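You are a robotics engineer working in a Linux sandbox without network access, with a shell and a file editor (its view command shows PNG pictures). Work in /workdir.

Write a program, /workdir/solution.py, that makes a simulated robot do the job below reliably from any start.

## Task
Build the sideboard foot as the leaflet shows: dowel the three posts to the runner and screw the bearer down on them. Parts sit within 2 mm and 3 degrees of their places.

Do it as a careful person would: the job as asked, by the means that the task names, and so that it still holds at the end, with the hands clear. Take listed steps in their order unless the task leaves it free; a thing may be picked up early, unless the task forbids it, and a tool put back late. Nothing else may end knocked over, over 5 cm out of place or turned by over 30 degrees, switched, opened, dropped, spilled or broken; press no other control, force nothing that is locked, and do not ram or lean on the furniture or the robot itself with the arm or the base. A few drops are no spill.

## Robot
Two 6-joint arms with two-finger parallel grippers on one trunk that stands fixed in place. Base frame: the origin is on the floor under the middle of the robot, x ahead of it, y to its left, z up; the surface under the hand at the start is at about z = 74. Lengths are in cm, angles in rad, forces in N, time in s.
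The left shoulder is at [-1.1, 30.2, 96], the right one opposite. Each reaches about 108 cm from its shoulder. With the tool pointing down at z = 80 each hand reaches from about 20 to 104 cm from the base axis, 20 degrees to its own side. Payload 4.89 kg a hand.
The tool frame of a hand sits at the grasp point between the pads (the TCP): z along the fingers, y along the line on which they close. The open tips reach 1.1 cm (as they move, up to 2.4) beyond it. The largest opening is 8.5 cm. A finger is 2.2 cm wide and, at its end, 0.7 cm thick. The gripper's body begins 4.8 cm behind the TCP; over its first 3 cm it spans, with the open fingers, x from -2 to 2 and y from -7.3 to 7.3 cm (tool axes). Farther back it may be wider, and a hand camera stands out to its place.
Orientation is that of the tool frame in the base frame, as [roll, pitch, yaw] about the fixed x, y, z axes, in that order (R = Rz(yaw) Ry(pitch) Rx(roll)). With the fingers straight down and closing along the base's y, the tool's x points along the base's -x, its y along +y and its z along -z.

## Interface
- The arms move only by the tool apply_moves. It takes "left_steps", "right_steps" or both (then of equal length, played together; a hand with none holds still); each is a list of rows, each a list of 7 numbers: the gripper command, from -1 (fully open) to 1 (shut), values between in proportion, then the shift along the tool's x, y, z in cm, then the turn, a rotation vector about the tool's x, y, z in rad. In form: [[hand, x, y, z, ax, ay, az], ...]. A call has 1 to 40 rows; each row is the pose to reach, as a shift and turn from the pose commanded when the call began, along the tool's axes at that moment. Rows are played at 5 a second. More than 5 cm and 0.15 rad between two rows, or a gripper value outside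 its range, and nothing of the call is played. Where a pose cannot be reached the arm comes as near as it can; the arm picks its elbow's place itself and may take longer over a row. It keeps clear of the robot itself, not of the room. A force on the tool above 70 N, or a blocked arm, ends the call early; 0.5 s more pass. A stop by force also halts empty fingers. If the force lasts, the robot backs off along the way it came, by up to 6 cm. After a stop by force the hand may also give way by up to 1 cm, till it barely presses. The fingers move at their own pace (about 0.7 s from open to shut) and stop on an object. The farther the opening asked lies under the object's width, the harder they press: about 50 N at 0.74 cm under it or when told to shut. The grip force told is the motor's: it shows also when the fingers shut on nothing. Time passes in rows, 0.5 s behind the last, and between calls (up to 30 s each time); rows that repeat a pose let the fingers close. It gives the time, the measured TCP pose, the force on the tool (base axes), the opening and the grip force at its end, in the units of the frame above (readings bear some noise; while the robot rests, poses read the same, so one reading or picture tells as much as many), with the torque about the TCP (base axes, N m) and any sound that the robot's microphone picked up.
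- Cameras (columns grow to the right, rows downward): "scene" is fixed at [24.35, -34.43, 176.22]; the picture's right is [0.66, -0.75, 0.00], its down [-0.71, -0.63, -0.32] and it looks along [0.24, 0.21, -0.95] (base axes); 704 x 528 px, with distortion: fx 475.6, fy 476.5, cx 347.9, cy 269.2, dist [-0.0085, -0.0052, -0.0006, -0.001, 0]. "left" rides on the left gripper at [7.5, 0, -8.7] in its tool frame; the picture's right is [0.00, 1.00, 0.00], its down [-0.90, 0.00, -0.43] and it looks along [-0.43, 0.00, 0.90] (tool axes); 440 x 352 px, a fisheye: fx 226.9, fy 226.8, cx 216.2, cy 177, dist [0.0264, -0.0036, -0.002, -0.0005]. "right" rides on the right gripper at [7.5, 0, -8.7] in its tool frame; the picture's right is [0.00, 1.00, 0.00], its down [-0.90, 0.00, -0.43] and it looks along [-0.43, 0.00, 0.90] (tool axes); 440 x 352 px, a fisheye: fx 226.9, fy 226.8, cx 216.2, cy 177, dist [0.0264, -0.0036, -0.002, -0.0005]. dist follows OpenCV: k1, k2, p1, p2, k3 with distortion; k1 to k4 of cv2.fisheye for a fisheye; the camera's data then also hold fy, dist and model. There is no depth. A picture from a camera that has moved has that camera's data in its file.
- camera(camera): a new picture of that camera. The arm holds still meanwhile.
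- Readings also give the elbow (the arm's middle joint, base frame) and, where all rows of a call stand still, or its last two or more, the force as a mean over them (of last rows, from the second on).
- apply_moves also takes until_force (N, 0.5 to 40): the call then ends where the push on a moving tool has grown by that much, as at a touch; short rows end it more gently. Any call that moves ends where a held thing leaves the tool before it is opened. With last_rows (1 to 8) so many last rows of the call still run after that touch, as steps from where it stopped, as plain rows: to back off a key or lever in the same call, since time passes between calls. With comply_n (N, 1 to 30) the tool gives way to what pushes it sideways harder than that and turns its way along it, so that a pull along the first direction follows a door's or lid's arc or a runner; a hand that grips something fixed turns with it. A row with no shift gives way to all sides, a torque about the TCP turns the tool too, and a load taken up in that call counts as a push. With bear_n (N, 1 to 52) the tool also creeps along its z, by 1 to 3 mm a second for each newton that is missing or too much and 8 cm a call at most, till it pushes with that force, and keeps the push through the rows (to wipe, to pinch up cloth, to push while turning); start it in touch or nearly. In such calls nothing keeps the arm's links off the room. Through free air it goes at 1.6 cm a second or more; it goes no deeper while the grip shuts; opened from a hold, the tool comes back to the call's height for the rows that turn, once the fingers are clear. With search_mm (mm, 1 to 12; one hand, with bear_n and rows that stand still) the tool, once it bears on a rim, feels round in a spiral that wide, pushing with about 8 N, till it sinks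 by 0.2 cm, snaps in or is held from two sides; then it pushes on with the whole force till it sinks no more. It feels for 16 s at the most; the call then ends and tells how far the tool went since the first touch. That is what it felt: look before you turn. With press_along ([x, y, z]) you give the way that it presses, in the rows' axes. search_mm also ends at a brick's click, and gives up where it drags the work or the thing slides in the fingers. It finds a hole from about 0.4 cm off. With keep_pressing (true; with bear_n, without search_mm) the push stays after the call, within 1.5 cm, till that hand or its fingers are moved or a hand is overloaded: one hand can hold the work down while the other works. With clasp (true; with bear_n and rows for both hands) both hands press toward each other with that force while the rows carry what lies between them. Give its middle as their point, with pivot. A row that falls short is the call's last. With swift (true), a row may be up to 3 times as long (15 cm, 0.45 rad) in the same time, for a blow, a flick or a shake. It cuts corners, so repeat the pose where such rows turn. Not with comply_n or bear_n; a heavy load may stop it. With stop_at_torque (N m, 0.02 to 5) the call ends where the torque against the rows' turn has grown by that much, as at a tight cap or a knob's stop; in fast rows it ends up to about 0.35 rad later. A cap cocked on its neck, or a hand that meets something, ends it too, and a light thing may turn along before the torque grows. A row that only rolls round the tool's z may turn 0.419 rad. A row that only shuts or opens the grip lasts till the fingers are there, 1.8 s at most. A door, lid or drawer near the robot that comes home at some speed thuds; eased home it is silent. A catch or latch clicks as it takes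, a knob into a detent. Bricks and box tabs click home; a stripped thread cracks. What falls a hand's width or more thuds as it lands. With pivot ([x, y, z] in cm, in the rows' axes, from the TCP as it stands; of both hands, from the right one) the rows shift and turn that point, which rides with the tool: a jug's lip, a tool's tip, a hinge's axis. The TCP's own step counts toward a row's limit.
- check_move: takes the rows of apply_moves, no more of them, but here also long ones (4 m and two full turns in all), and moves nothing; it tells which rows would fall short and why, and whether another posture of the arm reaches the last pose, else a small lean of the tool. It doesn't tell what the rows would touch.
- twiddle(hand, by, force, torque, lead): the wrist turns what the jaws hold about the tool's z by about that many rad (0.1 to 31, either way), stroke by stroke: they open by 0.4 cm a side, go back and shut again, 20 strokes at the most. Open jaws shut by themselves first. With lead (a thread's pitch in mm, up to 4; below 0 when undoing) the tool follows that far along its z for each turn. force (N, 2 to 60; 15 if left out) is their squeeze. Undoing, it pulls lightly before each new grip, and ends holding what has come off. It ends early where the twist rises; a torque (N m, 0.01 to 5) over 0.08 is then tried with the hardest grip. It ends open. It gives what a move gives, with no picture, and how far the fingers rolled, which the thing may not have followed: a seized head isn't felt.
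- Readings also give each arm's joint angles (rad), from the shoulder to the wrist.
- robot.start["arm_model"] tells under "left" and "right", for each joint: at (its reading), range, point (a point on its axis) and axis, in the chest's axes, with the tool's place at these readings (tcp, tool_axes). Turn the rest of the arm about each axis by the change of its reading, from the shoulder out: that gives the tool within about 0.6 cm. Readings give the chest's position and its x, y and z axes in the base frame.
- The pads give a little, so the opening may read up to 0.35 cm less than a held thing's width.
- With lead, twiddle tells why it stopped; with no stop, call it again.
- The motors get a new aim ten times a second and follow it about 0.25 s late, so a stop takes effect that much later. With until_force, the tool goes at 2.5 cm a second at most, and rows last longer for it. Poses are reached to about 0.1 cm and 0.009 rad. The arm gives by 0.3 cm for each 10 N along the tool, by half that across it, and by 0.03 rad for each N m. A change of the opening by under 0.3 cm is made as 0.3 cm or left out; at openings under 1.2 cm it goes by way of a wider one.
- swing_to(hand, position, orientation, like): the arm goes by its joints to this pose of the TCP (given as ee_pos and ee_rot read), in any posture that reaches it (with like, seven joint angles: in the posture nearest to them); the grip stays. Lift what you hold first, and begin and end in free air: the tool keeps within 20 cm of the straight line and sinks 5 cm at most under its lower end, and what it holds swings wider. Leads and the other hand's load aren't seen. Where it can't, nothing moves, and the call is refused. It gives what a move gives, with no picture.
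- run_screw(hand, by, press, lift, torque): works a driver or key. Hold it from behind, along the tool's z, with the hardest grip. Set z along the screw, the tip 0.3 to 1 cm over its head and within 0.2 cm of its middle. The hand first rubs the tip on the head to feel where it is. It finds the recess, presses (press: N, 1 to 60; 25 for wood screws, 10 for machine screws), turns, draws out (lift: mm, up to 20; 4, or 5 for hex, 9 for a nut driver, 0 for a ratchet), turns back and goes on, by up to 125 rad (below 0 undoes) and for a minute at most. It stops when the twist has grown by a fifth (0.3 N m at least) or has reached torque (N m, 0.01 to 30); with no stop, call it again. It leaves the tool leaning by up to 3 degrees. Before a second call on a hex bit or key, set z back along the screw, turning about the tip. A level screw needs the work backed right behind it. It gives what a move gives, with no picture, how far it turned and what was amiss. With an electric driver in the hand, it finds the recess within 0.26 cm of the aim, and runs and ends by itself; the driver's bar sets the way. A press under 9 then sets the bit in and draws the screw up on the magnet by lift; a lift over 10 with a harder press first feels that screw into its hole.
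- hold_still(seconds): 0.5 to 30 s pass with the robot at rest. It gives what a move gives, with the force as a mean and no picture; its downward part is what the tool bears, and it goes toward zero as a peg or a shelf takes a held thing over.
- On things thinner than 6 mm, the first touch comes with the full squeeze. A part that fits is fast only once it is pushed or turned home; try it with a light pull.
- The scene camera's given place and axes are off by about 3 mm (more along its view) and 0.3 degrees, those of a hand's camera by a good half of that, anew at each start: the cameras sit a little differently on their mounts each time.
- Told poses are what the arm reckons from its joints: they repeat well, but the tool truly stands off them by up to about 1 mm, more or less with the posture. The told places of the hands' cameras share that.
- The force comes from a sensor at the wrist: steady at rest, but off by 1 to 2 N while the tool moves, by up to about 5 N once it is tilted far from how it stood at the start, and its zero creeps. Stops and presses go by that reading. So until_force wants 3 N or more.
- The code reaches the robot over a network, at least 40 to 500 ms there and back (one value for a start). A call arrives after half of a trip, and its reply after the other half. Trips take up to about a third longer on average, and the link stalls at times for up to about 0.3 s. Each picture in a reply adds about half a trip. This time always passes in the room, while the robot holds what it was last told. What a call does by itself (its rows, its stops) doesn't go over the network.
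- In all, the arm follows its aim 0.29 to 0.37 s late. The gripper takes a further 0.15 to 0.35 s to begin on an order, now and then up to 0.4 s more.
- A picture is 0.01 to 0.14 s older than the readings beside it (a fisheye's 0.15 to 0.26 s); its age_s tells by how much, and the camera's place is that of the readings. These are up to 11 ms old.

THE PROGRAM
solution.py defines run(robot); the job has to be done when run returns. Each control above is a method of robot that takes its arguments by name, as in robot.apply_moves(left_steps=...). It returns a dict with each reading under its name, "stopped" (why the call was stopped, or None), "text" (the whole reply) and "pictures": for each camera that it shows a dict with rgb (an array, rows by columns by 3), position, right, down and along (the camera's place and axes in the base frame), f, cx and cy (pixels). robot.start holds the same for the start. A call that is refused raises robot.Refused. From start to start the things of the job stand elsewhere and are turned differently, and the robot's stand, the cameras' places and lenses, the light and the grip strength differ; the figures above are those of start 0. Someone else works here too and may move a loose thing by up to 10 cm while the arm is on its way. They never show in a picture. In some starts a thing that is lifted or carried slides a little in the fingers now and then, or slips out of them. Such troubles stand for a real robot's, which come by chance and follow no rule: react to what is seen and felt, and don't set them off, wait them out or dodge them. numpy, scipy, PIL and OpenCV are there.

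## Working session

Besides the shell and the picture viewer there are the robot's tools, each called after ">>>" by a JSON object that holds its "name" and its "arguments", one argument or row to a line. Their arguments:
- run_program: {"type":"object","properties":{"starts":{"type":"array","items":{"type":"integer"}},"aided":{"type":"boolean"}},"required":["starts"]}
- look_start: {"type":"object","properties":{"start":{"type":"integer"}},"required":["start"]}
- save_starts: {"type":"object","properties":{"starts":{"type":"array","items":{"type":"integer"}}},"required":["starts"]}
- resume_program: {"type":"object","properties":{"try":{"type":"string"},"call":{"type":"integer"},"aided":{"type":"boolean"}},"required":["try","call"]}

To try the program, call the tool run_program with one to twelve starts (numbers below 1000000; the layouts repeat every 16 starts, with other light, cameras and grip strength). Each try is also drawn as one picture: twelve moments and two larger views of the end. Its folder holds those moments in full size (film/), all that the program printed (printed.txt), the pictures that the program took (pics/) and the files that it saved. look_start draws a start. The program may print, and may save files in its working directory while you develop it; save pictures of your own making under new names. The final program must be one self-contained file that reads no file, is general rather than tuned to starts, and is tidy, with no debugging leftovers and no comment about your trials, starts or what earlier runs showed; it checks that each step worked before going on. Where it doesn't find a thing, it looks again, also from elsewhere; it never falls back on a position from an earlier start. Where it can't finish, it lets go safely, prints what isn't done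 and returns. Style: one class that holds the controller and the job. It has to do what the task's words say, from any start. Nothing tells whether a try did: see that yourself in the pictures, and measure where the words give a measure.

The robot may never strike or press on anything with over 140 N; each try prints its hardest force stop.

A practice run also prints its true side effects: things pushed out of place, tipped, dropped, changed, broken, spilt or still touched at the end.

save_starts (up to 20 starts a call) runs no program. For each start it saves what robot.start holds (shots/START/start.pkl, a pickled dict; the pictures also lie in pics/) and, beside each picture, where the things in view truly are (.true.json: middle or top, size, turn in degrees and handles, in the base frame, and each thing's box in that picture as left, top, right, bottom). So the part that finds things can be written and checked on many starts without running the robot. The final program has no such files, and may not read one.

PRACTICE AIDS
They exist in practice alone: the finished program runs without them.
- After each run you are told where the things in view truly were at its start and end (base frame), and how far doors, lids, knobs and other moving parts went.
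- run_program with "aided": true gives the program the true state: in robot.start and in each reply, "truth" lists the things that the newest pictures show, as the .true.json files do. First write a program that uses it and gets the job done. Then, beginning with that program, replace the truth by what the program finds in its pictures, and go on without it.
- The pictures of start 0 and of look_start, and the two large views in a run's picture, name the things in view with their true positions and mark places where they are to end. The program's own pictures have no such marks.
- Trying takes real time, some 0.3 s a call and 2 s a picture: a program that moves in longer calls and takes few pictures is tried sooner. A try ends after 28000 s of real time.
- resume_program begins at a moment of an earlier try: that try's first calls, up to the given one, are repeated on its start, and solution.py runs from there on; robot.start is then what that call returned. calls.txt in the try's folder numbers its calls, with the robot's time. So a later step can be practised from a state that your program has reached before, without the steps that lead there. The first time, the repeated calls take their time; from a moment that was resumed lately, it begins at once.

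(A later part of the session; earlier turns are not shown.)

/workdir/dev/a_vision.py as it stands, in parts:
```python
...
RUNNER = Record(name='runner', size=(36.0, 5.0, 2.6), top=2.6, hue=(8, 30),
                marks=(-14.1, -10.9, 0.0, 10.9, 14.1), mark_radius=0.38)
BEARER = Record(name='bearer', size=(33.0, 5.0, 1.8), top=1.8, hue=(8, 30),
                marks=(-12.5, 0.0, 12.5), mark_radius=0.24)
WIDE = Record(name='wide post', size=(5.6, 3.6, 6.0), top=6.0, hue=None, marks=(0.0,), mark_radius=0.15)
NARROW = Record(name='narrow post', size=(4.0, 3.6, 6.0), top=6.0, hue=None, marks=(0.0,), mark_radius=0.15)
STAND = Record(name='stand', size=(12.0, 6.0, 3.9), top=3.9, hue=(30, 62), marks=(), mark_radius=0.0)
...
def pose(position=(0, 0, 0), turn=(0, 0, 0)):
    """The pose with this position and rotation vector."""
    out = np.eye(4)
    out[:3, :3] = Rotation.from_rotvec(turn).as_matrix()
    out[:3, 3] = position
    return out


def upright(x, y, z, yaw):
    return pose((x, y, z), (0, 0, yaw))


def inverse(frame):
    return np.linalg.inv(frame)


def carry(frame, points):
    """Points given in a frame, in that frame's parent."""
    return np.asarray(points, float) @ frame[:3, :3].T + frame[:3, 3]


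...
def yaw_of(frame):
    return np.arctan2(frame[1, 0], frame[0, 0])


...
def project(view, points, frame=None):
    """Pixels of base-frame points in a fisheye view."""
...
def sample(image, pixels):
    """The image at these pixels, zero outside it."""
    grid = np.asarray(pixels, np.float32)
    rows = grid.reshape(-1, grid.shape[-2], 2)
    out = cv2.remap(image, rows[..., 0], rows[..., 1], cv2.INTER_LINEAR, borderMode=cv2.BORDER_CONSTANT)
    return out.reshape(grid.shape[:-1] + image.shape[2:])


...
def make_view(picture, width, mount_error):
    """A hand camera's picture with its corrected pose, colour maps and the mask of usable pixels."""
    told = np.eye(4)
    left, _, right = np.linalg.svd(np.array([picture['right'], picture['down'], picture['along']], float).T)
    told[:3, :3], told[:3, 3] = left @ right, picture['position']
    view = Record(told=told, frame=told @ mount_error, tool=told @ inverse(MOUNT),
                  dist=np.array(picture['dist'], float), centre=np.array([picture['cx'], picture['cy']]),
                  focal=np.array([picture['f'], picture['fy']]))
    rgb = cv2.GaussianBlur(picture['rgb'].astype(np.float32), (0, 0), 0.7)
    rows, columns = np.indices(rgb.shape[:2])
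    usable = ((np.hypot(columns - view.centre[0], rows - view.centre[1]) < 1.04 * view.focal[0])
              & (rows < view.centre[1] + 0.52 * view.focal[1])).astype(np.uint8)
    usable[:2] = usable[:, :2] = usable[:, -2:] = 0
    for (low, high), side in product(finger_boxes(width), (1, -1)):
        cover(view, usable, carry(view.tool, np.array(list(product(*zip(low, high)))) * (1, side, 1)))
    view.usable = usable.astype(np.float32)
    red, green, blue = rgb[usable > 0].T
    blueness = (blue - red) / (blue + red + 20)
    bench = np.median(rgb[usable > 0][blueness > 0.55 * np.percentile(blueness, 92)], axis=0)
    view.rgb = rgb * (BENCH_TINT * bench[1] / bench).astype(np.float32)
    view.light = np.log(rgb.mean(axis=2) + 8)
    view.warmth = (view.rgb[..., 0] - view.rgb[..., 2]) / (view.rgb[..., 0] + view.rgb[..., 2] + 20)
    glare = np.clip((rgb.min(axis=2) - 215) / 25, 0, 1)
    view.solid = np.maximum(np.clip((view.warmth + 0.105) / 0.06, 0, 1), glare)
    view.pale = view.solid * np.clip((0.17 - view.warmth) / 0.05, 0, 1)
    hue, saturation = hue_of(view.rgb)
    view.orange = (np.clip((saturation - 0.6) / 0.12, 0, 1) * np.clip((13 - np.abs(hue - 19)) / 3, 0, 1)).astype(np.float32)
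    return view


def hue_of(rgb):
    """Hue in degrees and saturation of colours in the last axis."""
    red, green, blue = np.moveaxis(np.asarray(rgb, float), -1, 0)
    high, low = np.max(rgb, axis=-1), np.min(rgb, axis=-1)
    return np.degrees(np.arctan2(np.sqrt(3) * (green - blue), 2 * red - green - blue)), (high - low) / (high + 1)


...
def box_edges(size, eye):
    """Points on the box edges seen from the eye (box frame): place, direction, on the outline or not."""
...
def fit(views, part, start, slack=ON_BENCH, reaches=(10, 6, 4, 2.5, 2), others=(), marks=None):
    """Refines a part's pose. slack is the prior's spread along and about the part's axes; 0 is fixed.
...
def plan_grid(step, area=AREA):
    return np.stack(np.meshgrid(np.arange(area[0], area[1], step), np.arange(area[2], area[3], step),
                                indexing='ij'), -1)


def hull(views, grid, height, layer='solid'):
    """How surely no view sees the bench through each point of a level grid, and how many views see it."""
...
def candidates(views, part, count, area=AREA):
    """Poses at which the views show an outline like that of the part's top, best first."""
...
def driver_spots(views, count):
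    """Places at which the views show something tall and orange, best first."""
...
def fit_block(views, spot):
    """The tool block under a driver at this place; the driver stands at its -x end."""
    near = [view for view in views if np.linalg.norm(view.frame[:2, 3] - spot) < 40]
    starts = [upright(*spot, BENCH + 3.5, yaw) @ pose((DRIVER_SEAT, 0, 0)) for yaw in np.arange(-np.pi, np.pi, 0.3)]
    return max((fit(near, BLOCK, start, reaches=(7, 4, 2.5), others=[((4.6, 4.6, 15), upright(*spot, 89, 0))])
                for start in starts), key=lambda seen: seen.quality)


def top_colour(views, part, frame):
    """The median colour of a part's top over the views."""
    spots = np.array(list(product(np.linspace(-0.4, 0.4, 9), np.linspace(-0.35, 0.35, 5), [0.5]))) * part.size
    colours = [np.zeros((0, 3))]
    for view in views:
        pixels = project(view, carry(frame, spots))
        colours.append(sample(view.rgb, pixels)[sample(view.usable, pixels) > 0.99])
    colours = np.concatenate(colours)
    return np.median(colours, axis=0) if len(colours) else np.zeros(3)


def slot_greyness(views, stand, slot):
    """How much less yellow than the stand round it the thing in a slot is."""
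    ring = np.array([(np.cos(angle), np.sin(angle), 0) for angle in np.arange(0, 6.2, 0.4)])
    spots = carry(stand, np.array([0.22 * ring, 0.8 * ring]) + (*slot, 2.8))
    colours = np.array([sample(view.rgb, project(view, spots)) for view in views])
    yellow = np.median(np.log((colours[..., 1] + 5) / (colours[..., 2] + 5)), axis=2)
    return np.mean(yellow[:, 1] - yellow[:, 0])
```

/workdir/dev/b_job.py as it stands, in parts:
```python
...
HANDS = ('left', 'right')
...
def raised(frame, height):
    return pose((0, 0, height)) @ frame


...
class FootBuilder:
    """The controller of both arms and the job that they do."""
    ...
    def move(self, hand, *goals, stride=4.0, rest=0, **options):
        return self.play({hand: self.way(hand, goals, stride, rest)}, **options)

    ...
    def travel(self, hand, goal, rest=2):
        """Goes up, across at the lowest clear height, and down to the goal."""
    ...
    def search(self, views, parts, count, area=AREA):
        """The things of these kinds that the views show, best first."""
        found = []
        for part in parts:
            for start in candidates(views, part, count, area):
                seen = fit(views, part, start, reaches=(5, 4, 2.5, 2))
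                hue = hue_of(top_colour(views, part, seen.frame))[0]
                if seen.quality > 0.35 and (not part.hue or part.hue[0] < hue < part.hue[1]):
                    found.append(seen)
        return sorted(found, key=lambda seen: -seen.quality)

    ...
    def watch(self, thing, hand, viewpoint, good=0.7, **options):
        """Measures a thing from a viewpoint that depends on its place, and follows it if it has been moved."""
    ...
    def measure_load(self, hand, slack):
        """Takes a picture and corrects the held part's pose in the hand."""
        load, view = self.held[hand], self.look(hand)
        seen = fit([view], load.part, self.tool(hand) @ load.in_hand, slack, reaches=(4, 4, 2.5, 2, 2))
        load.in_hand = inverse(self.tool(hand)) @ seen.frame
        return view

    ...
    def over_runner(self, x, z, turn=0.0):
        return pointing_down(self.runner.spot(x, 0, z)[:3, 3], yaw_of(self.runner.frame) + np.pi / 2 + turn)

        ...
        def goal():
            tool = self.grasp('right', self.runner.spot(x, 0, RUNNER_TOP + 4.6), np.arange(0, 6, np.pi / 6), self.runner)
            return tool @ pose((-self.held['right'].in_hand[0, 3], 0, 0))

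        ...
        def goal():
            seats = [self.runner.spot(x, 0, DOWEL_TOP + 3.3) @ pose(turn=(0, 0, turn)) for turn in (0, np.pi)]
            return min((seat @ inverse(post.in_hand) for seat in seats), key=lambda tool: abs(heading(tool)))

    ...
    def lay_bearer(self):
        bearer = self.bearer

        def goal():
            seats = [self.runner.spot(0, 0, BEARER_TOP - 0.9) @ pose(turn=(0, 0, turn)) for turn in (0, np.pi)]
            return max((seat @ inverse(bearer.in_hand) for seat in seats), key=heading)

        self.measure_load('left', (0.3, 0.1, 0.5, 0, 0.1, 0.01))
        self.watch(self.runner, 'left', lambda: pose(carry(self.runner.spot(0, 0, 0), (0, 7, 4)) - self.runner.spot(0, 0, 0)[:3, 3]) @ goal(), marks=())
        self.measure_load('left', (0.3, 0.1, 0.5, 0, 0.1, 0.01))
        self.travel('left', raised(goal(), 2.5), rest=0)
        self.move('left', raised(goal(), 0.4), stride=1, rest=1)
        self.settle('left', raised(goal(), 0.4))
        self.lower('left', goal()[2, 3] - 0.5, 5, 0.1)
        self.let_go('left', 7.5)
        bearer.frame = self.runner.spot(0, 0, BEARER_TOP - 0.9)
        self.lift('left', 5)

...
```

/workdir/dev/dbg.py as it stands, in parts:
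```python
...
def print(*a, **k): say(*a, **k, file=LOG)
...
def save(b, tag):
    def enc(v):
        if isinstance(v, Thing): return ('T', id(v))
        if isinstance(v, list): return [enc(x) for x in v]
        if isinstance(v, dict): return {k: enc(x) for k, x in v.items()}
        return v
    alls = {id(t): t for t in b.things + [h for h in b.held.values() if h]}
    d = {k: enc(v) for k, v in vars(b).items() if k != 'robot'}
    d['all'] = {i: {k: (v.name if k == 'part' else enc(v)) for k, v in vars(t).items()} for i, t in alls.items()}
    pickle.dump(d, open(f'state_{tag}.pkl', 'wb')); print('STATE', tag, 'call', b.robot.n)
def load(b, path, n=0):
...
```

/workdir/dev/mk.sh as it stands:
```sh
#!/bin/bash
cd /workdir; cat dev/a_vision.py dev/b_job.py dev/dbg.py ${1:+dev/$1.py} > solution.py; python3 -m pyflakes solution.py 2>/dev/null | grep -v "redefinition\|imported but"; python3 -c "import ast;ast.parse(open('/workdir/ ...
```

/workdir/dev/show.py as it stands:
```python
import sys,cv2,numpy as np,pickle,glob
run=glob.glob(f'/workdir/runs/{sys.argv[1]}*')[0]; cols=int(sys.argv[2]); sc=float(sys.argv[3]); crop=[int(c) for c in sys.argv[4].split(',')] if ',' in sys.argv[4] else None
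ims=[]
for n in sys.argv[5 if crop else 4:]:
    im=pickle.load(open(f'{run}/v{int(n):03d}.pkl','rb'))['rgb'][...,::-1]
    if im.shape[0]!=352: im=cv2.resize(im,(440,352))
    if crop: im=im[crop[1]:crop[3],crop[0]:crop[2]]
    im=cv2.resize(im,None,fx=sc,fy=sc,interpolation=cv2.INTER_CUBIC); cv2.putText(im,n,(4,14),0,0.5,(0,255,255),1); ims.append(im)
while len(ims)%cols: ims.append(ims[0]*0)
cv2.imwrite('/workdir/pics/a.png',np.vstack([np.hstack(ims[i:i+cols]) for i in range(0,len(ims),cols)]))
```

```bash
cd /workdir && cat runs/020_start113/log.txt | cut -c1-200
```

```text
CRASH Traceback (most recent call last):
  File "solution.py", line 1214, in finish
    try: b.build()
         ~~~~~~~^^
  File "solution.py", line 1111, in build
    steps[0][1]()
    ~~~~~~~~~~~^^
  File "solution.py", line 1209, in step
    save(b, i); print('STEP', i, name); return f()
    ~~~~^^^^^^
  File "solution.py", line 1191, in save
    pickle.dump(d, open(f'state_{tag}.pkl', 'wb')); print('STATE', tag, 'call', b.robot.n)
    ~~~~~~~~~~~^^^^^^^^^^^^^^^^^^^^^^^^^^^^^^^^^^^
AttributeError: Can't get local object 'begin.<locals>.<lambda>'

#1 pic l finish 
#2 pic r finish 
#3 pic s finish 
```

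```bash
cd /workdir && sed -i "s/if k != 'robot'}/if k not in ('robot', 'steps')}/" dev/dbg.py && dev/mk.sh
```

```text
(no output)
```

>>> {"name": "run_program", "arguments": {
  "starts": [112,113],
  "aided": true
}}

```text
start 112: the program ran to its end; ended at 72 s after 40 calls; force stops 0; side effects: none; picture: runs/021_start112/film.png
truly, at the start (base frame, cm): foot runner middle [54.1, -9.4, 75.3], turned -82.0 degrees; wide post middle [39.3, 14.7, 77.0], turned -159.0 degrees; narrow post middle [60.5, 13.6, 77.0], turned 122.0 degrees; wide post middle [70.4, 13.9, 77.0], turned -167.0 degrees; foot bearer middle [40.1, -17.4, 74.9], turned -81.0 degrees; wooden dowel middle [45.6, -37.5, 77.8], turned -99.0 degrees; wooden dowel middle [45.2, -40.4, 77.8], turned -99.0 degrees; wood screw middle [44.7, -43.4, 76.6], turned -99.0 degrees; wooden dowel middle [44.1, -46.3, 77.8], turned -99.0 degrees; wood screw middle [48.6, -38.0, 76.6], turned -99.0 degrees; wooden dowel middle [48.1, -40.9, 77.8], turned -99.0 degrees; wooden dowel middle [47.6, -43.9, 77.8], turned -99.0 degrees; wood screw middle [47.2, -46.8, 76.6], turned -99.0 degrees; screw stand middle [46.4, -42.1, 75.9], turned -99.0 degrees; cross screwdriver middle [66.6, -34.5, 84.1], turned -115.0 degrees; electric cross screwdriver middle [70.0, -26.8, 89.9], turned -115.0 degrees
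truly, at the end (base frame, cm): foot runner middle [54.1, -9.4, 75.3], turned -82.0 degrees; wide post middle [39.3, 14.7, 77.0], turned -159.0 degrees; narrow post middle [60.5, 13.6, 77.0], turned 122.0 degrees; wide post middle [70.4, 13.9, 77.0], turned -167.0 degrees; foot bearer middle [40.1, -17.4, 74.9], turned -81.0 degrees; wooden dowel middle [45.6, -37.5, 77.8], turned -99.0 degrees; wooden dowel middle [45.2, -40.4, 77.8], turned -99.0 degrees; wood screw middle [44.7, -43.4, 76.6], turned -99.0 degrees; wooden dowel middle [44.1, -46.3, 77.8], turned -99.0 degrees; wood screw middle [48.6, -38.0, 76.6], turned -99.0 degrees; wooden dowel middle [48.1, -40.9, 77.8], turned -99.0 degrees; wooden dowel middle [47.6, -43.9, 77.8], turned -99.0 degrees; wood screw middle [47.2, -46.8, 76.6], turned -99.0 degrees; striped model door middle [53.7, 42.5, 79.5], turned -90.0 degrees; striped model door middle [57.2, 42.5, 79.5], turned -90.0 degrees; wide back panel middle [60.7, 42.5, 79.5], turned -90.0 degrees
truly, parts that move: way bar (green end pushed in: it drives in; red: o slides from -5 (shut) to 5 (open) mm: 5 at the start, 5 to 5 on the way, 5 at the end

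start 113: the program ran to its end; ended at 449 s after 265 calls; force stops 1, the hardest at 70 N; side effects: foot bearer is still touched; picture: runs/021_start113/film.png
truly, at the start (base frame, cm): foot runner middle [52.6, -7.9, 75.3], turned -74.0 degrees; wide post middle [51.7, 26.5, 77.0], turned 177.0 degrees; narrow post middle [38.1, 18.8, 77.0], turned 166.0 degrees; wide post middle [59.7, 20.8, 77.0], turned -172.0 degrees; foot bearer middle [39.7, -5.2, 74.9], turned -93.0 degrees; wooden dowel middle [34.3, -30.1, 77.8], turned -97.0 degrees; wooden dowel middle [33.9, -33.1, 77.8], turned -97.0 degrees; wood screw middle [33.6, -36.1, 76.6], turned -97.0 degrees; wooden dowel middle [33.2, -39.0, 77.8], turned -97.0 degrees; wood screw middle [37.3, -30.5, 76.6], turned -97.0 degrees; wooden dowel middle [36.9, -33.4, 77.8], turned -97.0 degrees; wooden dowel middle [36.5, -36.4, 77.8], turned -97.0 degrees; wood screw middle [36.2, -39.4, 76.6], turned -97.0 degrees; electric cross screwdriver middle [58.3, -37.5, 89.9], turned -127.0 degrees; cross screwdriver middle [53.3, -44.2, 84.1], turned -127.0 degrees; way bar (green end pushed in: it drives in; red: o middle [57.9, -37.2, 84.8], slid to 0.5 (shut -0.5, open 0.5)
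truly, at the end (base frame, cm): foot runner middle [52.4, -8.0, 75.3], turned -74.0 degrees; wide post middle [55.8, -20.0, 79.6], turned -81.0 degrees; narrow post middle [52.4, -8.0, 79.6], turned 174.0 degrees; wide post middle [49.1, 4.1, 79.6], turned -149.0 degrees; foot bearer middle [48.4, -7.9, 100.5], turned -180.0 degrees; wood screw middle [33.6, -36.1, 76.6], turned -97.0 degrees; wood screw middle [37.3, -30.5, 76.6], turned -97.0 degrees; wood screw middle [36.2, -39.4, 76.6], turned -97.0 degrees; cross screwdriver middle [53.3, -44.2, 84.1], turned -127.0 degrees; electric cross screwdriver middle [58.3, -37.5, 89.9], turned -127.0 degrees; way bar (green end pushed in: it drives in; red: o middle [57.9, -37.2, 84.8], slid to 0.5 (shut -0.5, open 0.5); screw stand middle [35.2, -34.7, 75.9], turned -97.0 degrees; tool block middle [55.8, -40.9, 77.5], turned -127.0 degrees; electric cross screwdriver shaft middle [58.3, -37.5, 79.5], turned to -0.0 degrees (shut 0.0, open 360.0); foot leaflet middle [83.6, -6.6, 87.3], turned -94.0 degrees
truly, parts that move: way bar (green end pushed in: it drives in; red: o slides from -5 (shut) to 5 (open) mm: 5 at the start, 5 to 5 on the way, 5 at the end; electric cross screwdriver shaft turns from 0 (shut) to 360 (open) degrees: -0 at the start, -0 to -0 on the way, -0 at the end
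```

```bash
cd /workdir; grep -v "^#.* [lr] travel" runs/021_start112/log.txt | cut -c1-200 | tail -42; echo; grep -v "^#.* [lr] \(travel\|settle\|jaws\|press\|take_\|insert\|park\|lower<close\|survey\)\|STATE\|grey" runs/021_start113/log.txt | cut -c1-150 | tail -n +8 | awk 'NR<30 || NR>95'; grep -B3 -A2 "70" runs/021_start113/log.txt | grep -B3 -A2 "force"
```

```text
#9 pic l survey<find_parts<finish 
#10 pic r survey<find_parts<finish 
#11 t22 l survey<find_parts<finish [ 58.96  -4.   105.96] F [ 0.3 -0.1 -0.1] w 8.53 g 0 
#11 t22 r survey<find_parts<finish [ 44.94 -46.02 103.95] F [ 0.2  0.  -0.1] w 8.53 g 0 
#12 pic l survey<find_parts<finish 
#13 pic r survey<find_parts<finish 
#14 t27 l survey<find_parts<finish [ 73.04  13.98 106.06] F [-0.1 -0.3  0.3] w 8.53 g 0 
#14 t27 r survey<find_parts<finish [ 68.96 -42.   106.05] F [0.4 0.  0.4] w 8.53 g 0 
#15 pic l survey<find_parts<finish 
#16 pic r survey<find_parts<finish 
#17 t32 l survey<find_parts<finish [ 45.03  20.04 103.97] F [0.3 0.  0.1] w 8.53 g 0 
#17 t32 r survey<find_parts<finish [ 44.94 -18.06 104.  ] F [ 0.9 -0.5 -0.9] w 8.53 g 0 
#18 pic l survey<find_parts<finish 
#19 pic r survey<find_parts<finish 
#20 t39 l survey<find_parts<finish [ 49.97   8.   109.96] F [0.  0.3 0. ] w 8.53 g 0 
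#20 t39 r survey<find_parts<finish [ 36.   -33.98 107.99] F [-0.3  0.5 -0.8] w 8.53 g 0 
#21 pic l survey<find_parts<finish 
#22 pic r survey<find_parts<finish 
#23 t43 l survey<find_parts<finish [ 64.04  26.02 110.01] F [-0.2  0.2  0.2] w 8.53 g 0 
#23 t43 r survey<find_parts<finish [ 60.02 -29.97 110.02] F [ 0.5 -0.3  0.2] w 8.53 g 0 
#24 pic l survey<find_parts<finish 
#25 pic r survey<find_parts<finish 
#26 t48 l survey<find_parts<finish [ 36.06  32.03 107.93] F [ 0.1  0.3 -0.1] w 8.53 g 0 
#26 t48 r survey<find_parts<finish [ 35.97  -6.   108.  ] F [ 0.   0.3 -0.6] w 8.53 g 0 
#27 pic l survey<find_parts<finish 
#28 pic r survey<find_parts<finish 
#29 t56 l survey<find_parts<finish [ 58.02   5.96 112.01] F [0.  0.4 0.2] w 8.53 g 0 
#29 t56 r survey<find_parts<finish [ 43.96 -36.02 110.02] F [0.9 0.5 0. ] w 8.53 g 0 
#30 pic l survey<find_parts<finish 
#31 pic r survey<find_parts<finish 
#32 t60 l survey<find_parts<finish [ 71.98  23.97 111.98] F [0.  0.1 0. ] w 8.53 g 0 
#32 t60 r survey<find_parts<finish [ 68.01 -31.99 111.97] F [-0.1 -1.1 -0.6] w 8.53 g 0 
#33 pic l survey<find_parts<finish 
#34 pic r survey<find_parts<finish 
#35 t65 l survey<find_parts<finish [ 44.07  30.02 109.98] F [0.  0.1 0.2] w 8.53 g 0 
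#35 t65 r survey<find_parts<finish [ 43.97  -8.03 110.02] F [ 0.8 -0.4 -0.3] w 8.53 g 0 
#36 pic l survey<find_parts<finish 
#37 pic r survey<find_parts<finish 
Stopped: not all parts and tools are found. Not done: find the parts; set a dowel for the left post; set a dowel for the left post; set the left post; set a dowel for the middle post; set the middle p
#38 pic l finish 
#39 pic r finish 
#40 pic s finish 

#21 pic l sort_posts<find_parts<finish 
#23 pic l sort_posts<find_parts<finish 
#26 pic r watch<calibrate_camera<find_parts 
   fit runner q1.00 n132 m5 d [-0.02 -0.19  0.  ] [ 0.  0. -0.] err [-0.11 -0.04  0.  ] fit_thing<watch<calibrate_came
#28 pic r calibrate_camera<find_parts<finish 
#30 pic r calibrate_camera<find_parts<finish 
   cal 24 0.177
#32 pic r watch<sort_slots<find_parts 
   fit stand q0.97 n150 m0 d [-0.07  0.18  0.  ] [ 0.   0.  -0.5] err [-0.02 -0.06  0.05] fit_thing<watch<sort_slots<fin
#34 pic r sort_slots<find_parts<finish 
#36 pic r sort_slots<find_parts<finish 
   fit stand q0.98 n396 m0 d [ 0.01 -0.01  0.  ] [0.  0.  0.1] err [-0.03 -0.08  0.05] fit_thing<sort_slots<find_part
STEP 1 set a dowel for the left post
#38 pic r watch<take_dowel<set_dowel 
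   fit stand q1.00 n145 m0 d [ 0.03 -0.01  0.  ] [0. 0. 0.] err [-0.04 -0.1   0.05] fit_thing<watch<take_dowel<set
#45 pic r watch<insert_dowel<set_dowel INHAND dowel [-0.07  0.04  2.82] tilt 2 model [-0.05  0.    2.82]
   fit runner q0.88 n98 m3 d [ 0.01 -0.03  0.  ] [ 0.  0. -0.] err [-0.02 -0.09  0.  ] fit_thing<watch<insert_dowel<s
#47 t79 r lower<insert_dowel<set_dowel [48.67  5.6  80.08] F [ 0.8 -0.5  0.5] w 0.77 g 44 TOUCH
#51 t86 r lower<press<set_dowel [48.67  5.63 81.12] F [ 0.4 -0.1  0.8] w 0.0 g 34 TOUCH
STEP 2 set a dowel for the left post
#57 pic r watch<take_dowel<set_dowel 
   fit stand q1.00 n140 m0 d [-0. -0.  0.] [ 0.  0. -0.] err [-0.05 -0.1   0.05] fit_thing<watch<take_dowel<set
#67 pic r watch<insert_dowel<set_dowel INHAND dowel [-0.11  0.09  2.88] tilt 2 model [-0.03  0.    2.91]
   fit runner q0.92 n104 m3 d [-0.01 -0.02  0.  ] [ 0.   0.  -0.1] err [-0.14 -0.08  0.  ] fit_thing<watch<insert_dowel<s
#69 t116 r lower<insert_dowel<set_dowel [49.51  2.5  79.8 ] F [ 0.1  0.1 -2.5] w 0.77 g 44 TOUCH
#73 t123 r lower<press<set_dowel [49.59  2.54 81.1 ] F [ 0.4  0.2 -0.3] w 0.0 g 32 TOUCH
STEP 3 set the left post
#80 pic l watch<take_post<set_post 
   fit wide post q0.94 n118 m1 d [0.   0.01 0.  ] [0. 0. 0.] err [0.   0.02 0.  ] fit_thing<watch<take_post<set_
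   fit runner q0.25 n5 m0 d [-0.    0.05  0.  ] [ 0.   0.  -0.1] err [0.09 0.05 0.  ] fit_thing<watch<lay_bearer<set
#236 pic l find_again<watch<lay_bearer<set_bearer INHAND bearer [-0.    0.    1.62] tilt 180 model [ 0.03 -0.07  1.53]
#238 pic l find_again<watch<lay_bearer<set_bearer INHAND bearer [ 0.05 -0.02  1.57] tilt 180 model [ 0.03 -0.07  1.53]
#240 pic l find_again<watch<lay_bearer<set_bearer INHAND bearer [-0.   -0.    1.59] tilt 180 model [ 0.03 -0.07  1.53]
#242 pic l find_again<watch<lay_bearer<set_bearer INHAND bearer [-0.01  0.01  1.6 ] tilt 180 model [ 0.03 -0.07  1.53]
   fit runner q0.91 n68 m0 d [-0.02  0.02  0.  ] [ 0.   0.  -0.4] err [0.06 0.06 0.  ] fit_thing<find_again<watch<lay
#244 pic l watch<lay_bearer<set_bearer INHAND bearer [ 0.07 -0.04  1.53] tilt 180 model [ 0.03 -0.07  1.53]
   fit runner q0.25 n5 m0 d [0. 0. 0.] [0.  0.  0.1] err [0.06 0.06 0.  ] fit_thing<watch<lay_bearer<set
#246 pic l find_again<watch<lay_bearer<set_bearer INHAND bearer [ 0.03 -0.03  1.51] tilt 180 model [ 0.03 -0.07  1.53]
#248 pic l find_again<watch<lay_bearer<set_bearer INHAND bearer [ 0.04 -0.03  1.58] tilt 180 model [ 0.03 -0.07  1.53]
#250 pic l find_again<watch<lay_bearer<set_bearer INHAND bearer [ 0.09 -0.02  1.61] tilt 180 model [ 0.03 -0.07  1.53]
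#252 pic l find_again<watch<lay_bearer<set_bearer INHAND bearer [ 0.03 -0.05  1.52] tilt 180 model [ 0.03 -0.07  1.53]
   fit runner q0.88 n68 m0 d [ 0.01 -0.01  0.  ] [ 0.   0.  -0.4] err [0.05 0.04 0.  ] fit_thing<find_again<watch<lay
#254 pic l watch<lay_bearer<set_bearer INHAND bearer [ 0.   -0.02  1.61] tilt 180 model [ 0.03 -0.07  1.53]
   fit runner q0.25 n5 m0 d [0.   0.05 0.  ] [ 0.   0.  -0.1] err [0.1  0.05 0.  ] fit_thing<watch<lay_bearer<set
#256 pic l find_again<watch<lay_bearer<set_bearer INHAND bearer [ 0.02 -0.02  1.61] tilt 180 model [ 0.03 -0.07  1.53]
#258 pic l find_again<watch<lay_bearer<set_bearer INHAND bearer [ 0.07 -0.02  1.58] tilt 180 model [ 0.03 -0.07  1.53]
#260 pic l find_again<watch<lay_bearer<set_bearer INHAND bearer [ 0.02 -0.03  1.62] tilt 180 model [ 0.03 -0.07  1.53]
#262 pic l find_again<watch<lay_bearer<set_bearer INHAND bearer [ 0.02 -0.    1.53] tilt 180 model [ 0.03 -0.07  1.53]
   fit runner q0.83 n71 m0 d [0.01 0.02 0.  ] [ 0.   0.  -0.4] err [0.07 0.04 0.  ] fit_thing<find_again<watch<lay
Stopped: the runner cannot be made out. Not done: lay the bearer on the posts; take the driver; drive the right screw; drive the left screw; drive the
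#263 pic l finish INHAND bearer [ 0.02 -0.    1.53] tilt 180 model [ 0.03 -0.07  1.53]
#264 pic r finish 
#265 pic s finish 
#181 t310 r jaws<press<set_dowel [ 56.29 -21.41  82.26] F [ 1.  -0.4 -0.1] w 0.0 g 33 
#182 t312 r lower<press<set_dowel [ 56.31 -21.43  81.13] F [ 1.8 -0.1  0.6] w 0.0 g 32 TOUCH
#183 t314 r press<set_dowel [ 56.29 -21.37  80.55] F [ 2.1  1.7 16.9] w 0.0 g 34 
#184 t316 r press<set_dowel [ 56.38 -21.16  80.33] F [ 0.5 -1.1  2.6] w 0.0 g 32 stopped in row 4 (right hand): the force on the tool passed its limit at 70 N (the readings are from after the stop); the commanded pose is now the measured one
#185 t318 r press<set_dowel [ 56.49 -21.11  80.3 ] F [-5.  -1.5 38.2] w 0.0 g 33 
#186 t319 r press<set_dowel [ 56.49 -21.1   80.3 ] F [-11.5  -3.   53. ] w 0.0 g 33 
```

```bash
cd /workdir && cat > dev/tlib.py <<'EOF'
import sys,pickle,json,glob,time,os
exec(open('/workdir/dev/a_vision.py').read()); exec(open('/workdir/dev/b_job.py').read())
np.set_printoptions(precision=3,suppress=True,linewidth=170)
def V(f,w=8.5,err=np.eye(4)): return make_view(pickle.load(open(f,'rb')),w,err)
def draw(view,items,sc=2):
    im=np.clip(view.rgb,0,255).astype(np.uint8)[...,::-1].copy(); im[view.usable==0]=im[view.usable==0]//2+np.array([60,0,60],np.uint8)
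    im=cv2.resize(im,None,fx=sc,fy=sc,interpolation=cv2.INTER_CUBIC)
    for part,frame in items:
        p,_,_=box_edges(part.size,carry(inverse(frame),view.frame[:3,3]))
        for q in (project(view,carry(frame,p))+.5)*sc-.5: cv2.circle(im,tuple(np.round(q).astype(int)),1,(0,255,0),-1)
    return im
def sheet(ims,cols,out='/workdir/pics/a.png'):
    ims=list(ims)
    while len(ims)%cols: ims.append(ims[0]*0)
    cv2.imwrite(out,np.vstack([np.hstack(ims[i:i+cols]) for i in range(0,len(ims),cols)]))
def RV(run,n,err=None):
    d=pickle.load(open(glob.glob(f'/workdir/runs/{run}*')[0]+f'/v{n:03d}.pkl','rb')); v=make_view(d,d['width'],d.get('mount',np.eye(4)) if err is None else err); v.truth=d['truth']; v.who=d['who']; v.d=d; v.hand=d.get('hand'); return v
def pics(run): return sorted(int(f[-7:-4]) for f in glob.glob(glob.glob(f'/workdir/runs/{run}*')[0]+'/v???.pkl'))
def true_frame(v,name):
    t=[t for t in v.truth if t['name']==name]
    return upright(*t[0]['centre'],np.radians(t[0]['yaw'])) if t else None
class Fake:
    start={f'{h}_{k}':v for h in HANDS for k,v in (('ee_pos',[0,0,0]),('ee_rot',[0,0,0]))}
EOF
cat > dev/t10.py <<'EOF'
exec(open('/workdir/dev/tlib.py').read())
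run=sys.argv[1]; views=[RV(run,n) for n in pics(run)[:6]]; b=FootBuilder(Fake)
for s in b.search(views,[RUNNER,BEARER],3,(16,72,-40,20)): print(s.part.name,s.quality,s.marks,s.frame[:2,3])
for sp in driver_spots(views,3): s=fit_block(views,sp); print('block',sp,s.quality,s.frame[:2,3],np.degrees(yaw_of(s.frame)))
for s in b.search(views,[STAND],5,(16,84,-66,0)): print(s.part.name,s.quality,s.frame[:2,3])
for s in b.search(views,[WIDE,NARROW],6,(16,84,-5,40)): print(s.part.name,s.quality,s.frame[:2,3])
sheet([draw(v,[],1) for v in views],3)
EOF
python3 dev/t10.py 021_start112; cp pics/a.png pics/b.png; python3 dev/show.py 021_start113 3 1 244 246 248; grep "press" runs/021_start113/log.txt | grep -v jaws | cut -c1-110
```

```text
runner 0.9300613496932515 {0.0, 10.9, 14.1, -14.1, -10.9} [54.177 -9.539]
bearer 0.5230179028132992 {-12.5, 12.5} [54.028 -7.464]
bearer 0.45807259073842305 {0.0, -12.5, 12.5} [ 54.483 -10.694]
block [ 68.75 -26.75] 0.8433734939759037 [ 68.286 -30.857] -114.90617848451667
block [ 73.25 -29.  ] 0.5766423357664233 [ 68.169 -30.886] -114.61332596584361
block [ 83.75 -62.5 ] 0.19298245614035087 [ 85.506 -58.809] 62.99758505429257
stand 0.8804523424878837 [ 46.316 -42.269]
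stand 0.5115740740740741 [ 69.272 -27.415]
stand 0.4276401564537158 [ 66.289 -33.785]
wide post 0.9412724306688418 [70.424 13.771]
wide post 0.8852040816326531 [39.357 14.653]
narrow post 0.8501683501683501 [60.463 13.549]
wide post 0.6894049346879536 [60.859 14.212]
narrow post 0.6711229946524064 [39.685 14.036]
narrow post 0.5520833333333334 [70.195 14.713]
narrow post 0.5461254612546126 [70.939 12.91 ]
narrow post 0.4972375690607735 [38.998 15.454]
#51 t86 r lower<press<set_dowel [48.67  5.63 81.12] F [ 0.4 -0.1  0.8] w 0.0 g 34 TOUCH
#52 t88 r press<set_dowel [48.66  5.61 80.57] F [-5.7 -3.1 26.9] w 0.0 g 34 
#53 t89 r press<set_dowel [48.65  5.62 80.26] F [-8.6 -5.4 37.6] w 0.0 g 34 
#54 t90 r press<set_dowel [48.66  5.63 80.25] F [-10.4  -6.8  46.2] w 0.0 g 34 
#55 t92 r press<set_dowel [48.68  5.59 83.93] F [ 1.1  0.2 -0.6] w 0.0 g 32 
#73 t123 r lower<press<set_dowel [49.59  2.54 81.1 ] F [ 0.4  0.2 -0.3] w 0.0 g 32 TOUCH
#74 t125 r press<set_dowel [49.64  2.62 80.55] F [-1.7  0.  27.7] w 0.0 g 34 
#75 t127 r press<set_dowel [49.72  2.64 80.28] F [-1.9 -3.9 38.6] w 0.0 g 34 
#76 t128 r press<set_dowel [49.73  2.64 80.27] F [-5.3 -3.9 46.1] w 0.0 g 34 
#77 t129 r press<set_dowel [49.49  2.54 83.91] F [ 0.4 -0.4 -0.1] w 0.0 g 32 
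#95 t163 l lower<press<set_post [49.25  4.24 85.75] F [0.3 0.3 1.6] w 0.0 g 34 TOUCH
#96 t165 l press<set_post [49.29  4.21 85.31] F [-9.5  7.  42.6] w 0.0 g 34 
#97 t166 l press<set_post [49.29  4.21 85.03] F [-12.4   8.6  55.4] w 0.0 g 33 
#98 t168 l press<set_post [49.3   4.22 84.99] F [-13.5   9.4  60.7] w 0.0 g 34 
#99 t169 l press<set_post [49.22  4.2  88.7 ] F [-0.4  0.1 -0.5] w 0.0 g 33 
#117 t201 r lower<press<set_dowel [52.54 -7.94 81.16] F [ 0.5 -0.2  1. ] w 0.0 g 34 TOUCH
#118 t203 r press<set_dowel [52.5  -7.91 80.56] F [-6.1 -4.4 27.1] w 0.0 g 34 
#119 t205 r press<set_dowel [52.53 -7.93 80.26] F [-8.5 -5.8 38.6] w 0.0 g 34 
#120 t206 r press<set_dowel [52.54 -7.93 80.26] F [-10.2  -7.9  46.1] w 0.0 g 34 
#121 t207 r press<set_dowel [52.54 -7.93 83.95] F [ 0.8  0.4 -0.5] w 0.0 g 32 
#139 t240 l lower<press<set_post [52.57 -7.9  85.56] F [-0.9 -0.3  1.7] w 0.0 g 35 TOUCH
#140 t242 l press<set_post [52.6  -7.87 85.13] F [-5.5  2.8 26. ] w 0.0 g 33 
#141 t243 l press<set_post [52.58 -7.89 85.  ] F [-8.2  5.  40.3] w 0.0 g 34 
#142 t244 l press<set_post [52.59 -7.89 84.99] F [-9.5  6.4 47.1] w 0.0 g 34 
#143 t246 l press<set_post [52.56 -7.87 88.68] F [ 0.9 -0.3 -0.9] w 0.0 g 35 
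#161 t278 r lower<press<set_dowel [ 55.37 -18.35  81.12] F [ 0.4 -0.3  0.6] w 0.0 g 34 TOUCH
#162 t280 r press<set_dowel [ 55.36 -18.3   80.54] F [-7.4 -3.2 28.2] w 0.0 g 34 
#163 t281 r press<set_dowel [ 55.36 -18.33  80.28] F [-10.6  -4.2  39.7] w 0.0 g 34 
#164 t282 r press<set_dowel [ 55.36 -18.32  80.28] F [-12.7  -4.9  48.1] w 0.0 g 34 
#165 t284 r press<set_dowel [ 55.39 -18.31  83.96] F [ 0.4 -0.5 -0.4] w 0.0 g 32 
#182 t312 r lower<press<set_dowel [ 56.31 -21.43  81.13] F [ 1.8 -0.1  0.6] w 0.0 g 32 TOUCH
#183 t314 r press<set_dowel [ 56.29 -21.37  80.55] F [ 2.1  1.7 16.9] w 0.0 g 34 
#184 t316 r press<set_dowel [ 56.38 -21.16  80.33] F [ 0.5 -1.1  2.6] w 0.0 g 32 stopped in row 4 (right hand)
#185 t318 r press<set_dowel [ 56.49 -21.11  80.3 ] F [-5.  -1.5 38.2] w 0.0 g 33 
#186 t319 r press<set_dowel [ 56.49 -21.1   80.3 ] F [-11.5  -3.   53. ] w 0.0 g 33 
#187 t321 r press<set_dowel [ 56.39 -21.13  83.95] F [ 1.2 -0.5 -0.4] w 0.0 g 33 
#207 t356 l lower<press<set_post [ 55.8  -20.    85.83] F [-0.2 -0.2  1.4] w 0.0 g 34 TOUCH
#208 t358 l press<set_post [ 55.8  -19.99  85.45] F [-6.3  6.1 35.6] w 0.0 g 34 
#209 t360 l press<set_post [ 55.79 -19.99  85.17] F [-7.8  7.7 49.3] w 0.0 g 34 
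#210 t361 l press<set_post [ 55.8  -20.    84.99] F [-9.8  9.5 57.4] w 0.0 g 34 
#211 t362 l press<set_post [ 55.81 -20.01  84.97] F [-10.2  10.   60.7] w 0.0 g 34 
#212 t364 l press<set_post [ 55.79 -19.93  88.66] F [-0.2 -0.2 -0.5] w 0.0 g 35 
```

View /workdir/pics/b.png

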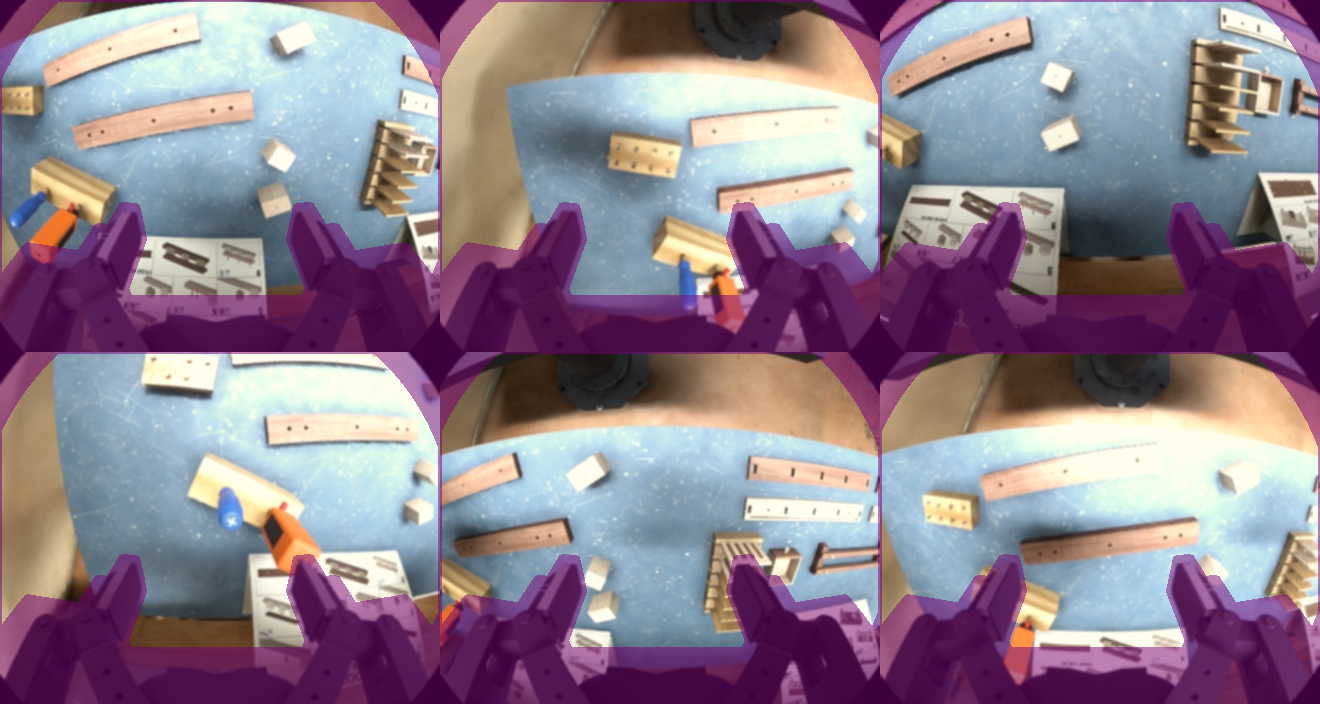

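View /workdir/pics/a.png

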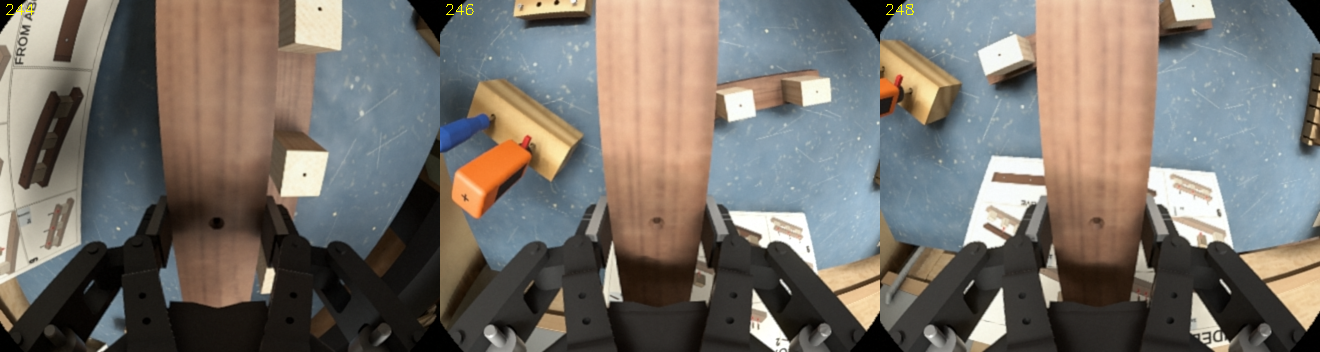

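```bash
cd /workdir && cat > dev/t11.py <<'EOF'
exec(open('/workdir/dev/tlib.py').read())
run=sys.argv[1]; views=[RV(run,n) for n in pics(run)[:6]]; b=FootBuilder(Fake)
for start in candidates(views,BEARER,6,(16,72,-40,20)):
    seen=fit(views,BEARER,start,reaches=(5,4,2.5,2)); c=top_colour(views,BEARER,seen.frame)
    print(start[:2,3],seen.frame[:2,3],seen.quality,c,hue_of(c))
g=plan_grid(.25); h=hull(views,g,75.7)[0]
ims=[cv2.cvtColor((v.solid*v.usable*255).astype(np.uint8),cv2.COLOR_GRAY2BGR) for v in views]
ims.append(cv2.resize(cv2.cvtColor((h*255).astype(np.uint8),cv2.COLOR_GRAY2BGR),(440,352))); ims.append(np.ascontiguousarray(views[5].d['rgb'][...,::-1]))
sheet(ims,4)
v=views[5]
for x in (-15,-8,0,8,14):
  for y in (0,5,-5):
    p=project(v,carry(true_frame(views[0],'foot bearer'),(x,y,.9))).round().astype(int); print(x,y,v.d['rgb'][p[1],p[0]],v.warmth[p[1],p[0]].round(2),end=' | ')
  print()
EOF
python3 dev/t11.py 021_start112
```

```text
[ 40.  -17.5] [ 40.066 -17.556] 0.7712765957446809 [257.676 241.362 211.873] (np.float64(39.42975228684247), np.float64(0.1770673217643609))
[ 54.5 -11. ] [ 54.483 -10.694] 0.45807259073842305 [236.669 188.349 161.292] (np.float64(20.749804199413045), np.float64(0.31714867374422107))
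[53.5  -4.25] [54.028 -7.464] 0.5230179028132992 [239.365 194.176 166.353] (np.float64(22.180794586299054), np.float64(0.303754626953106))
[ 39.   -10.75] [ 39.29  -12.731] 0.49016100178890876 [257.613 246.857 222.679] (np.float64(42.50688326163575), np.float64(0.13508139506343))
[ 68.25 -37.25] [ 67.591 -37.334] 0.23765432098765432 [199.101 176.681 155.172] (np.float64(29.314430714772442), np.float64(0.21953446917461936))
[ 55.5  -17.75] [ 55.507 -17.425] 0.40104849279161203 [216.525 175.787 151.661] (np.float64(21.58959176545038), np.float64(0.29819014837504637))
-15 0 [255 255 255] 0.04 | -15 5 [239 255 255] 0.01 | -15 -5 [255 255 255] 0.04 | 
-8 0 [255 254 254] 0.04 | -8 5 [223 255 255] -0.02 | -8 -5 [255 254 255] 0.04 | 
0 0 [203 175 161] 0.13 | 0 5 [182 219 255] -0.12 | 0 -5 [243 255 254] 0.02 | 
8 0 [255 211 194] 0.17 | 8 5 [150 181 220] -0.14 | 8 -5 [200 236 255] -0.08 | 
14 0 [244 197 178] 0.19 | 14 5 [157 186 222] -0.12 | 14 -5 [179 217 255] -0.13 | 
```

View /workdir/pics/a.png

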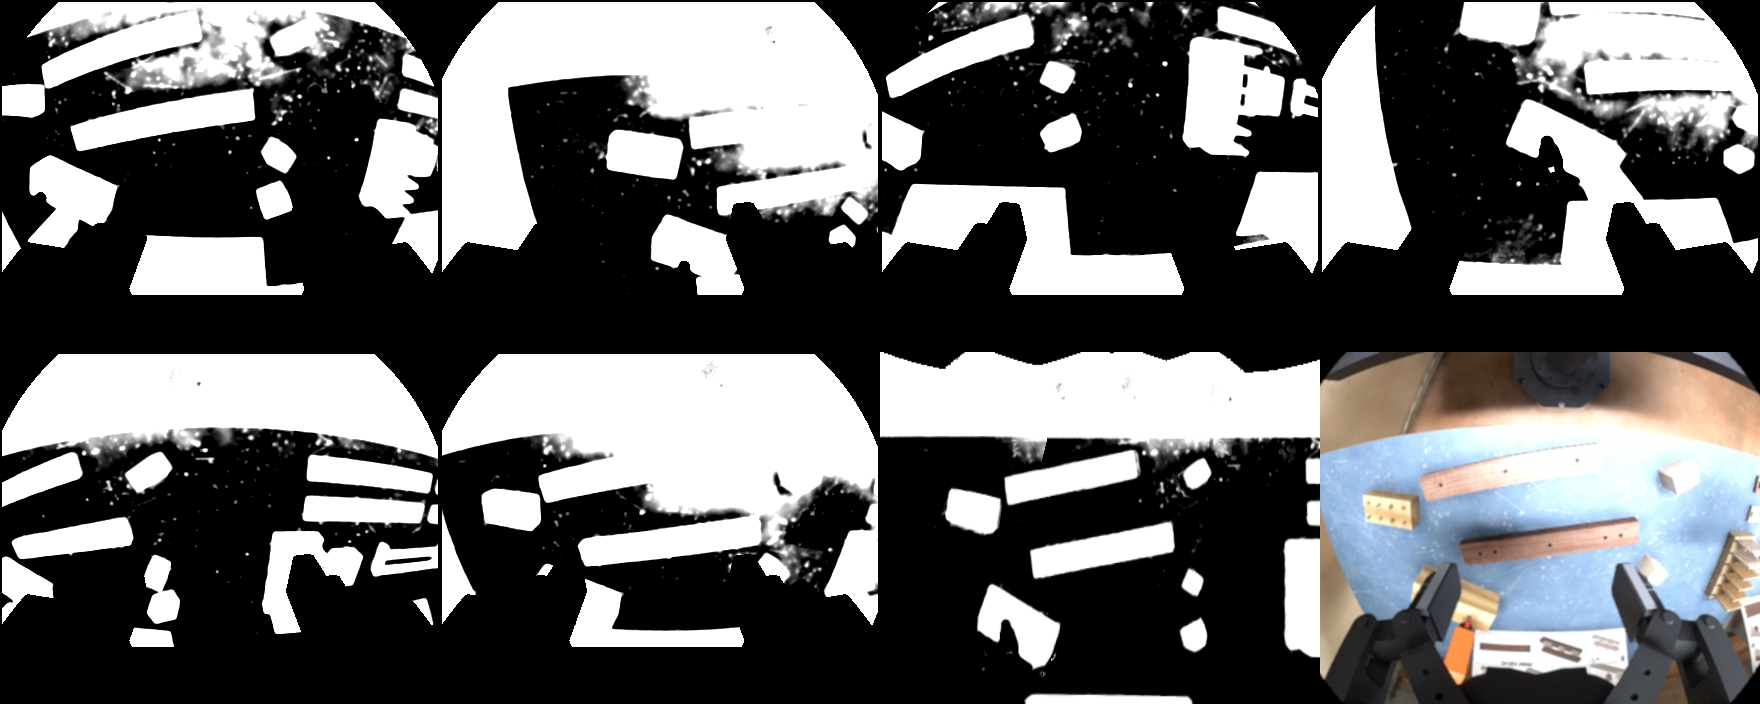

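```bash
cd /workdir && python3 - <<'EOF'
p='/workdir/dev/a_vision.py'; s=open(p).read()
s=s.replace("""    view.light = np.log(""","""    view.exposed = view.usable * (rgb.max(axis=2) < 248)
    view.light = np.log(""")
a=s.index("def top_colour"); b=s.index("def slot_greyness")
s=s[:a]+'''def has_hue(views, part, frame):
    """Whether the top at this pose has the part's hue, as far as glare lets the views tell."""
    spots = np.array(list(product(np.linspace(-0.4, 0.4, 9), np.linspace(-0.35, 0.35, 5), [0.5]))) * part.size
    pixels = [project(view, carry(frame, spots)) for view in views]
    colours = np.concatenate([sample(view.rgb, at)[sample(view.exposed, at) > 0.99] for view, at in zip(views, pixels)])
    return not part.hue or len(colours) < 20 or part.hue[0] < hue_of(np.median(colours, axis=0))[0] < part.hue[1]


'''+s[b:]
open(p,'w').write(s)
p='/workdir/dev/b_job.py'; s=open(p).read()
s=s.replace("""                hue = hue_of(top_colour(views, part, seen.frame))[0]
                if seen.quality > 0.35 and (not part.hue or part.hue[0] < hue < part.hue[1]):""","""                if seen.quality > 0.35 and has_hue(views, part, seen.frame):""")
a=s.index("        self.watch(self.runner, 'left', lambda: pose(carry("); b=s.index("        self.move('left', raised(goal(), 0.4)")
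s=s[:a]+"""        self.watch(self.runner, 'left', lambda: self.over_runner(0, 94) @ pose((-4, 0, 0)), 0.6, marks=())
        self.travel('left', raised(goal(), 2.5))
        self.measure_load('left', (0.3, 0.1, 0.5, 0, 0.1, 0.01))
"""+s[b:]
open(p,'w').write(s)
EOF
python3 dev/t10.py 021_start112 | head -4; dev/mk.sh
```

```text
runner 0.9300613496932515 {0.0, 10.9, 14.1, -14.1, -10.9} [54.177 -9.539]
bearer 0.7712765957446809 {0.0, -12.5, 12.5} [ 40.066 -17.556]
bearer 0.5230179028132992 {-12.5, 12.5} [54.028 -7.464]
runner 0.5 {-10.9, 14.1} [ 39.822 -15.851]
```

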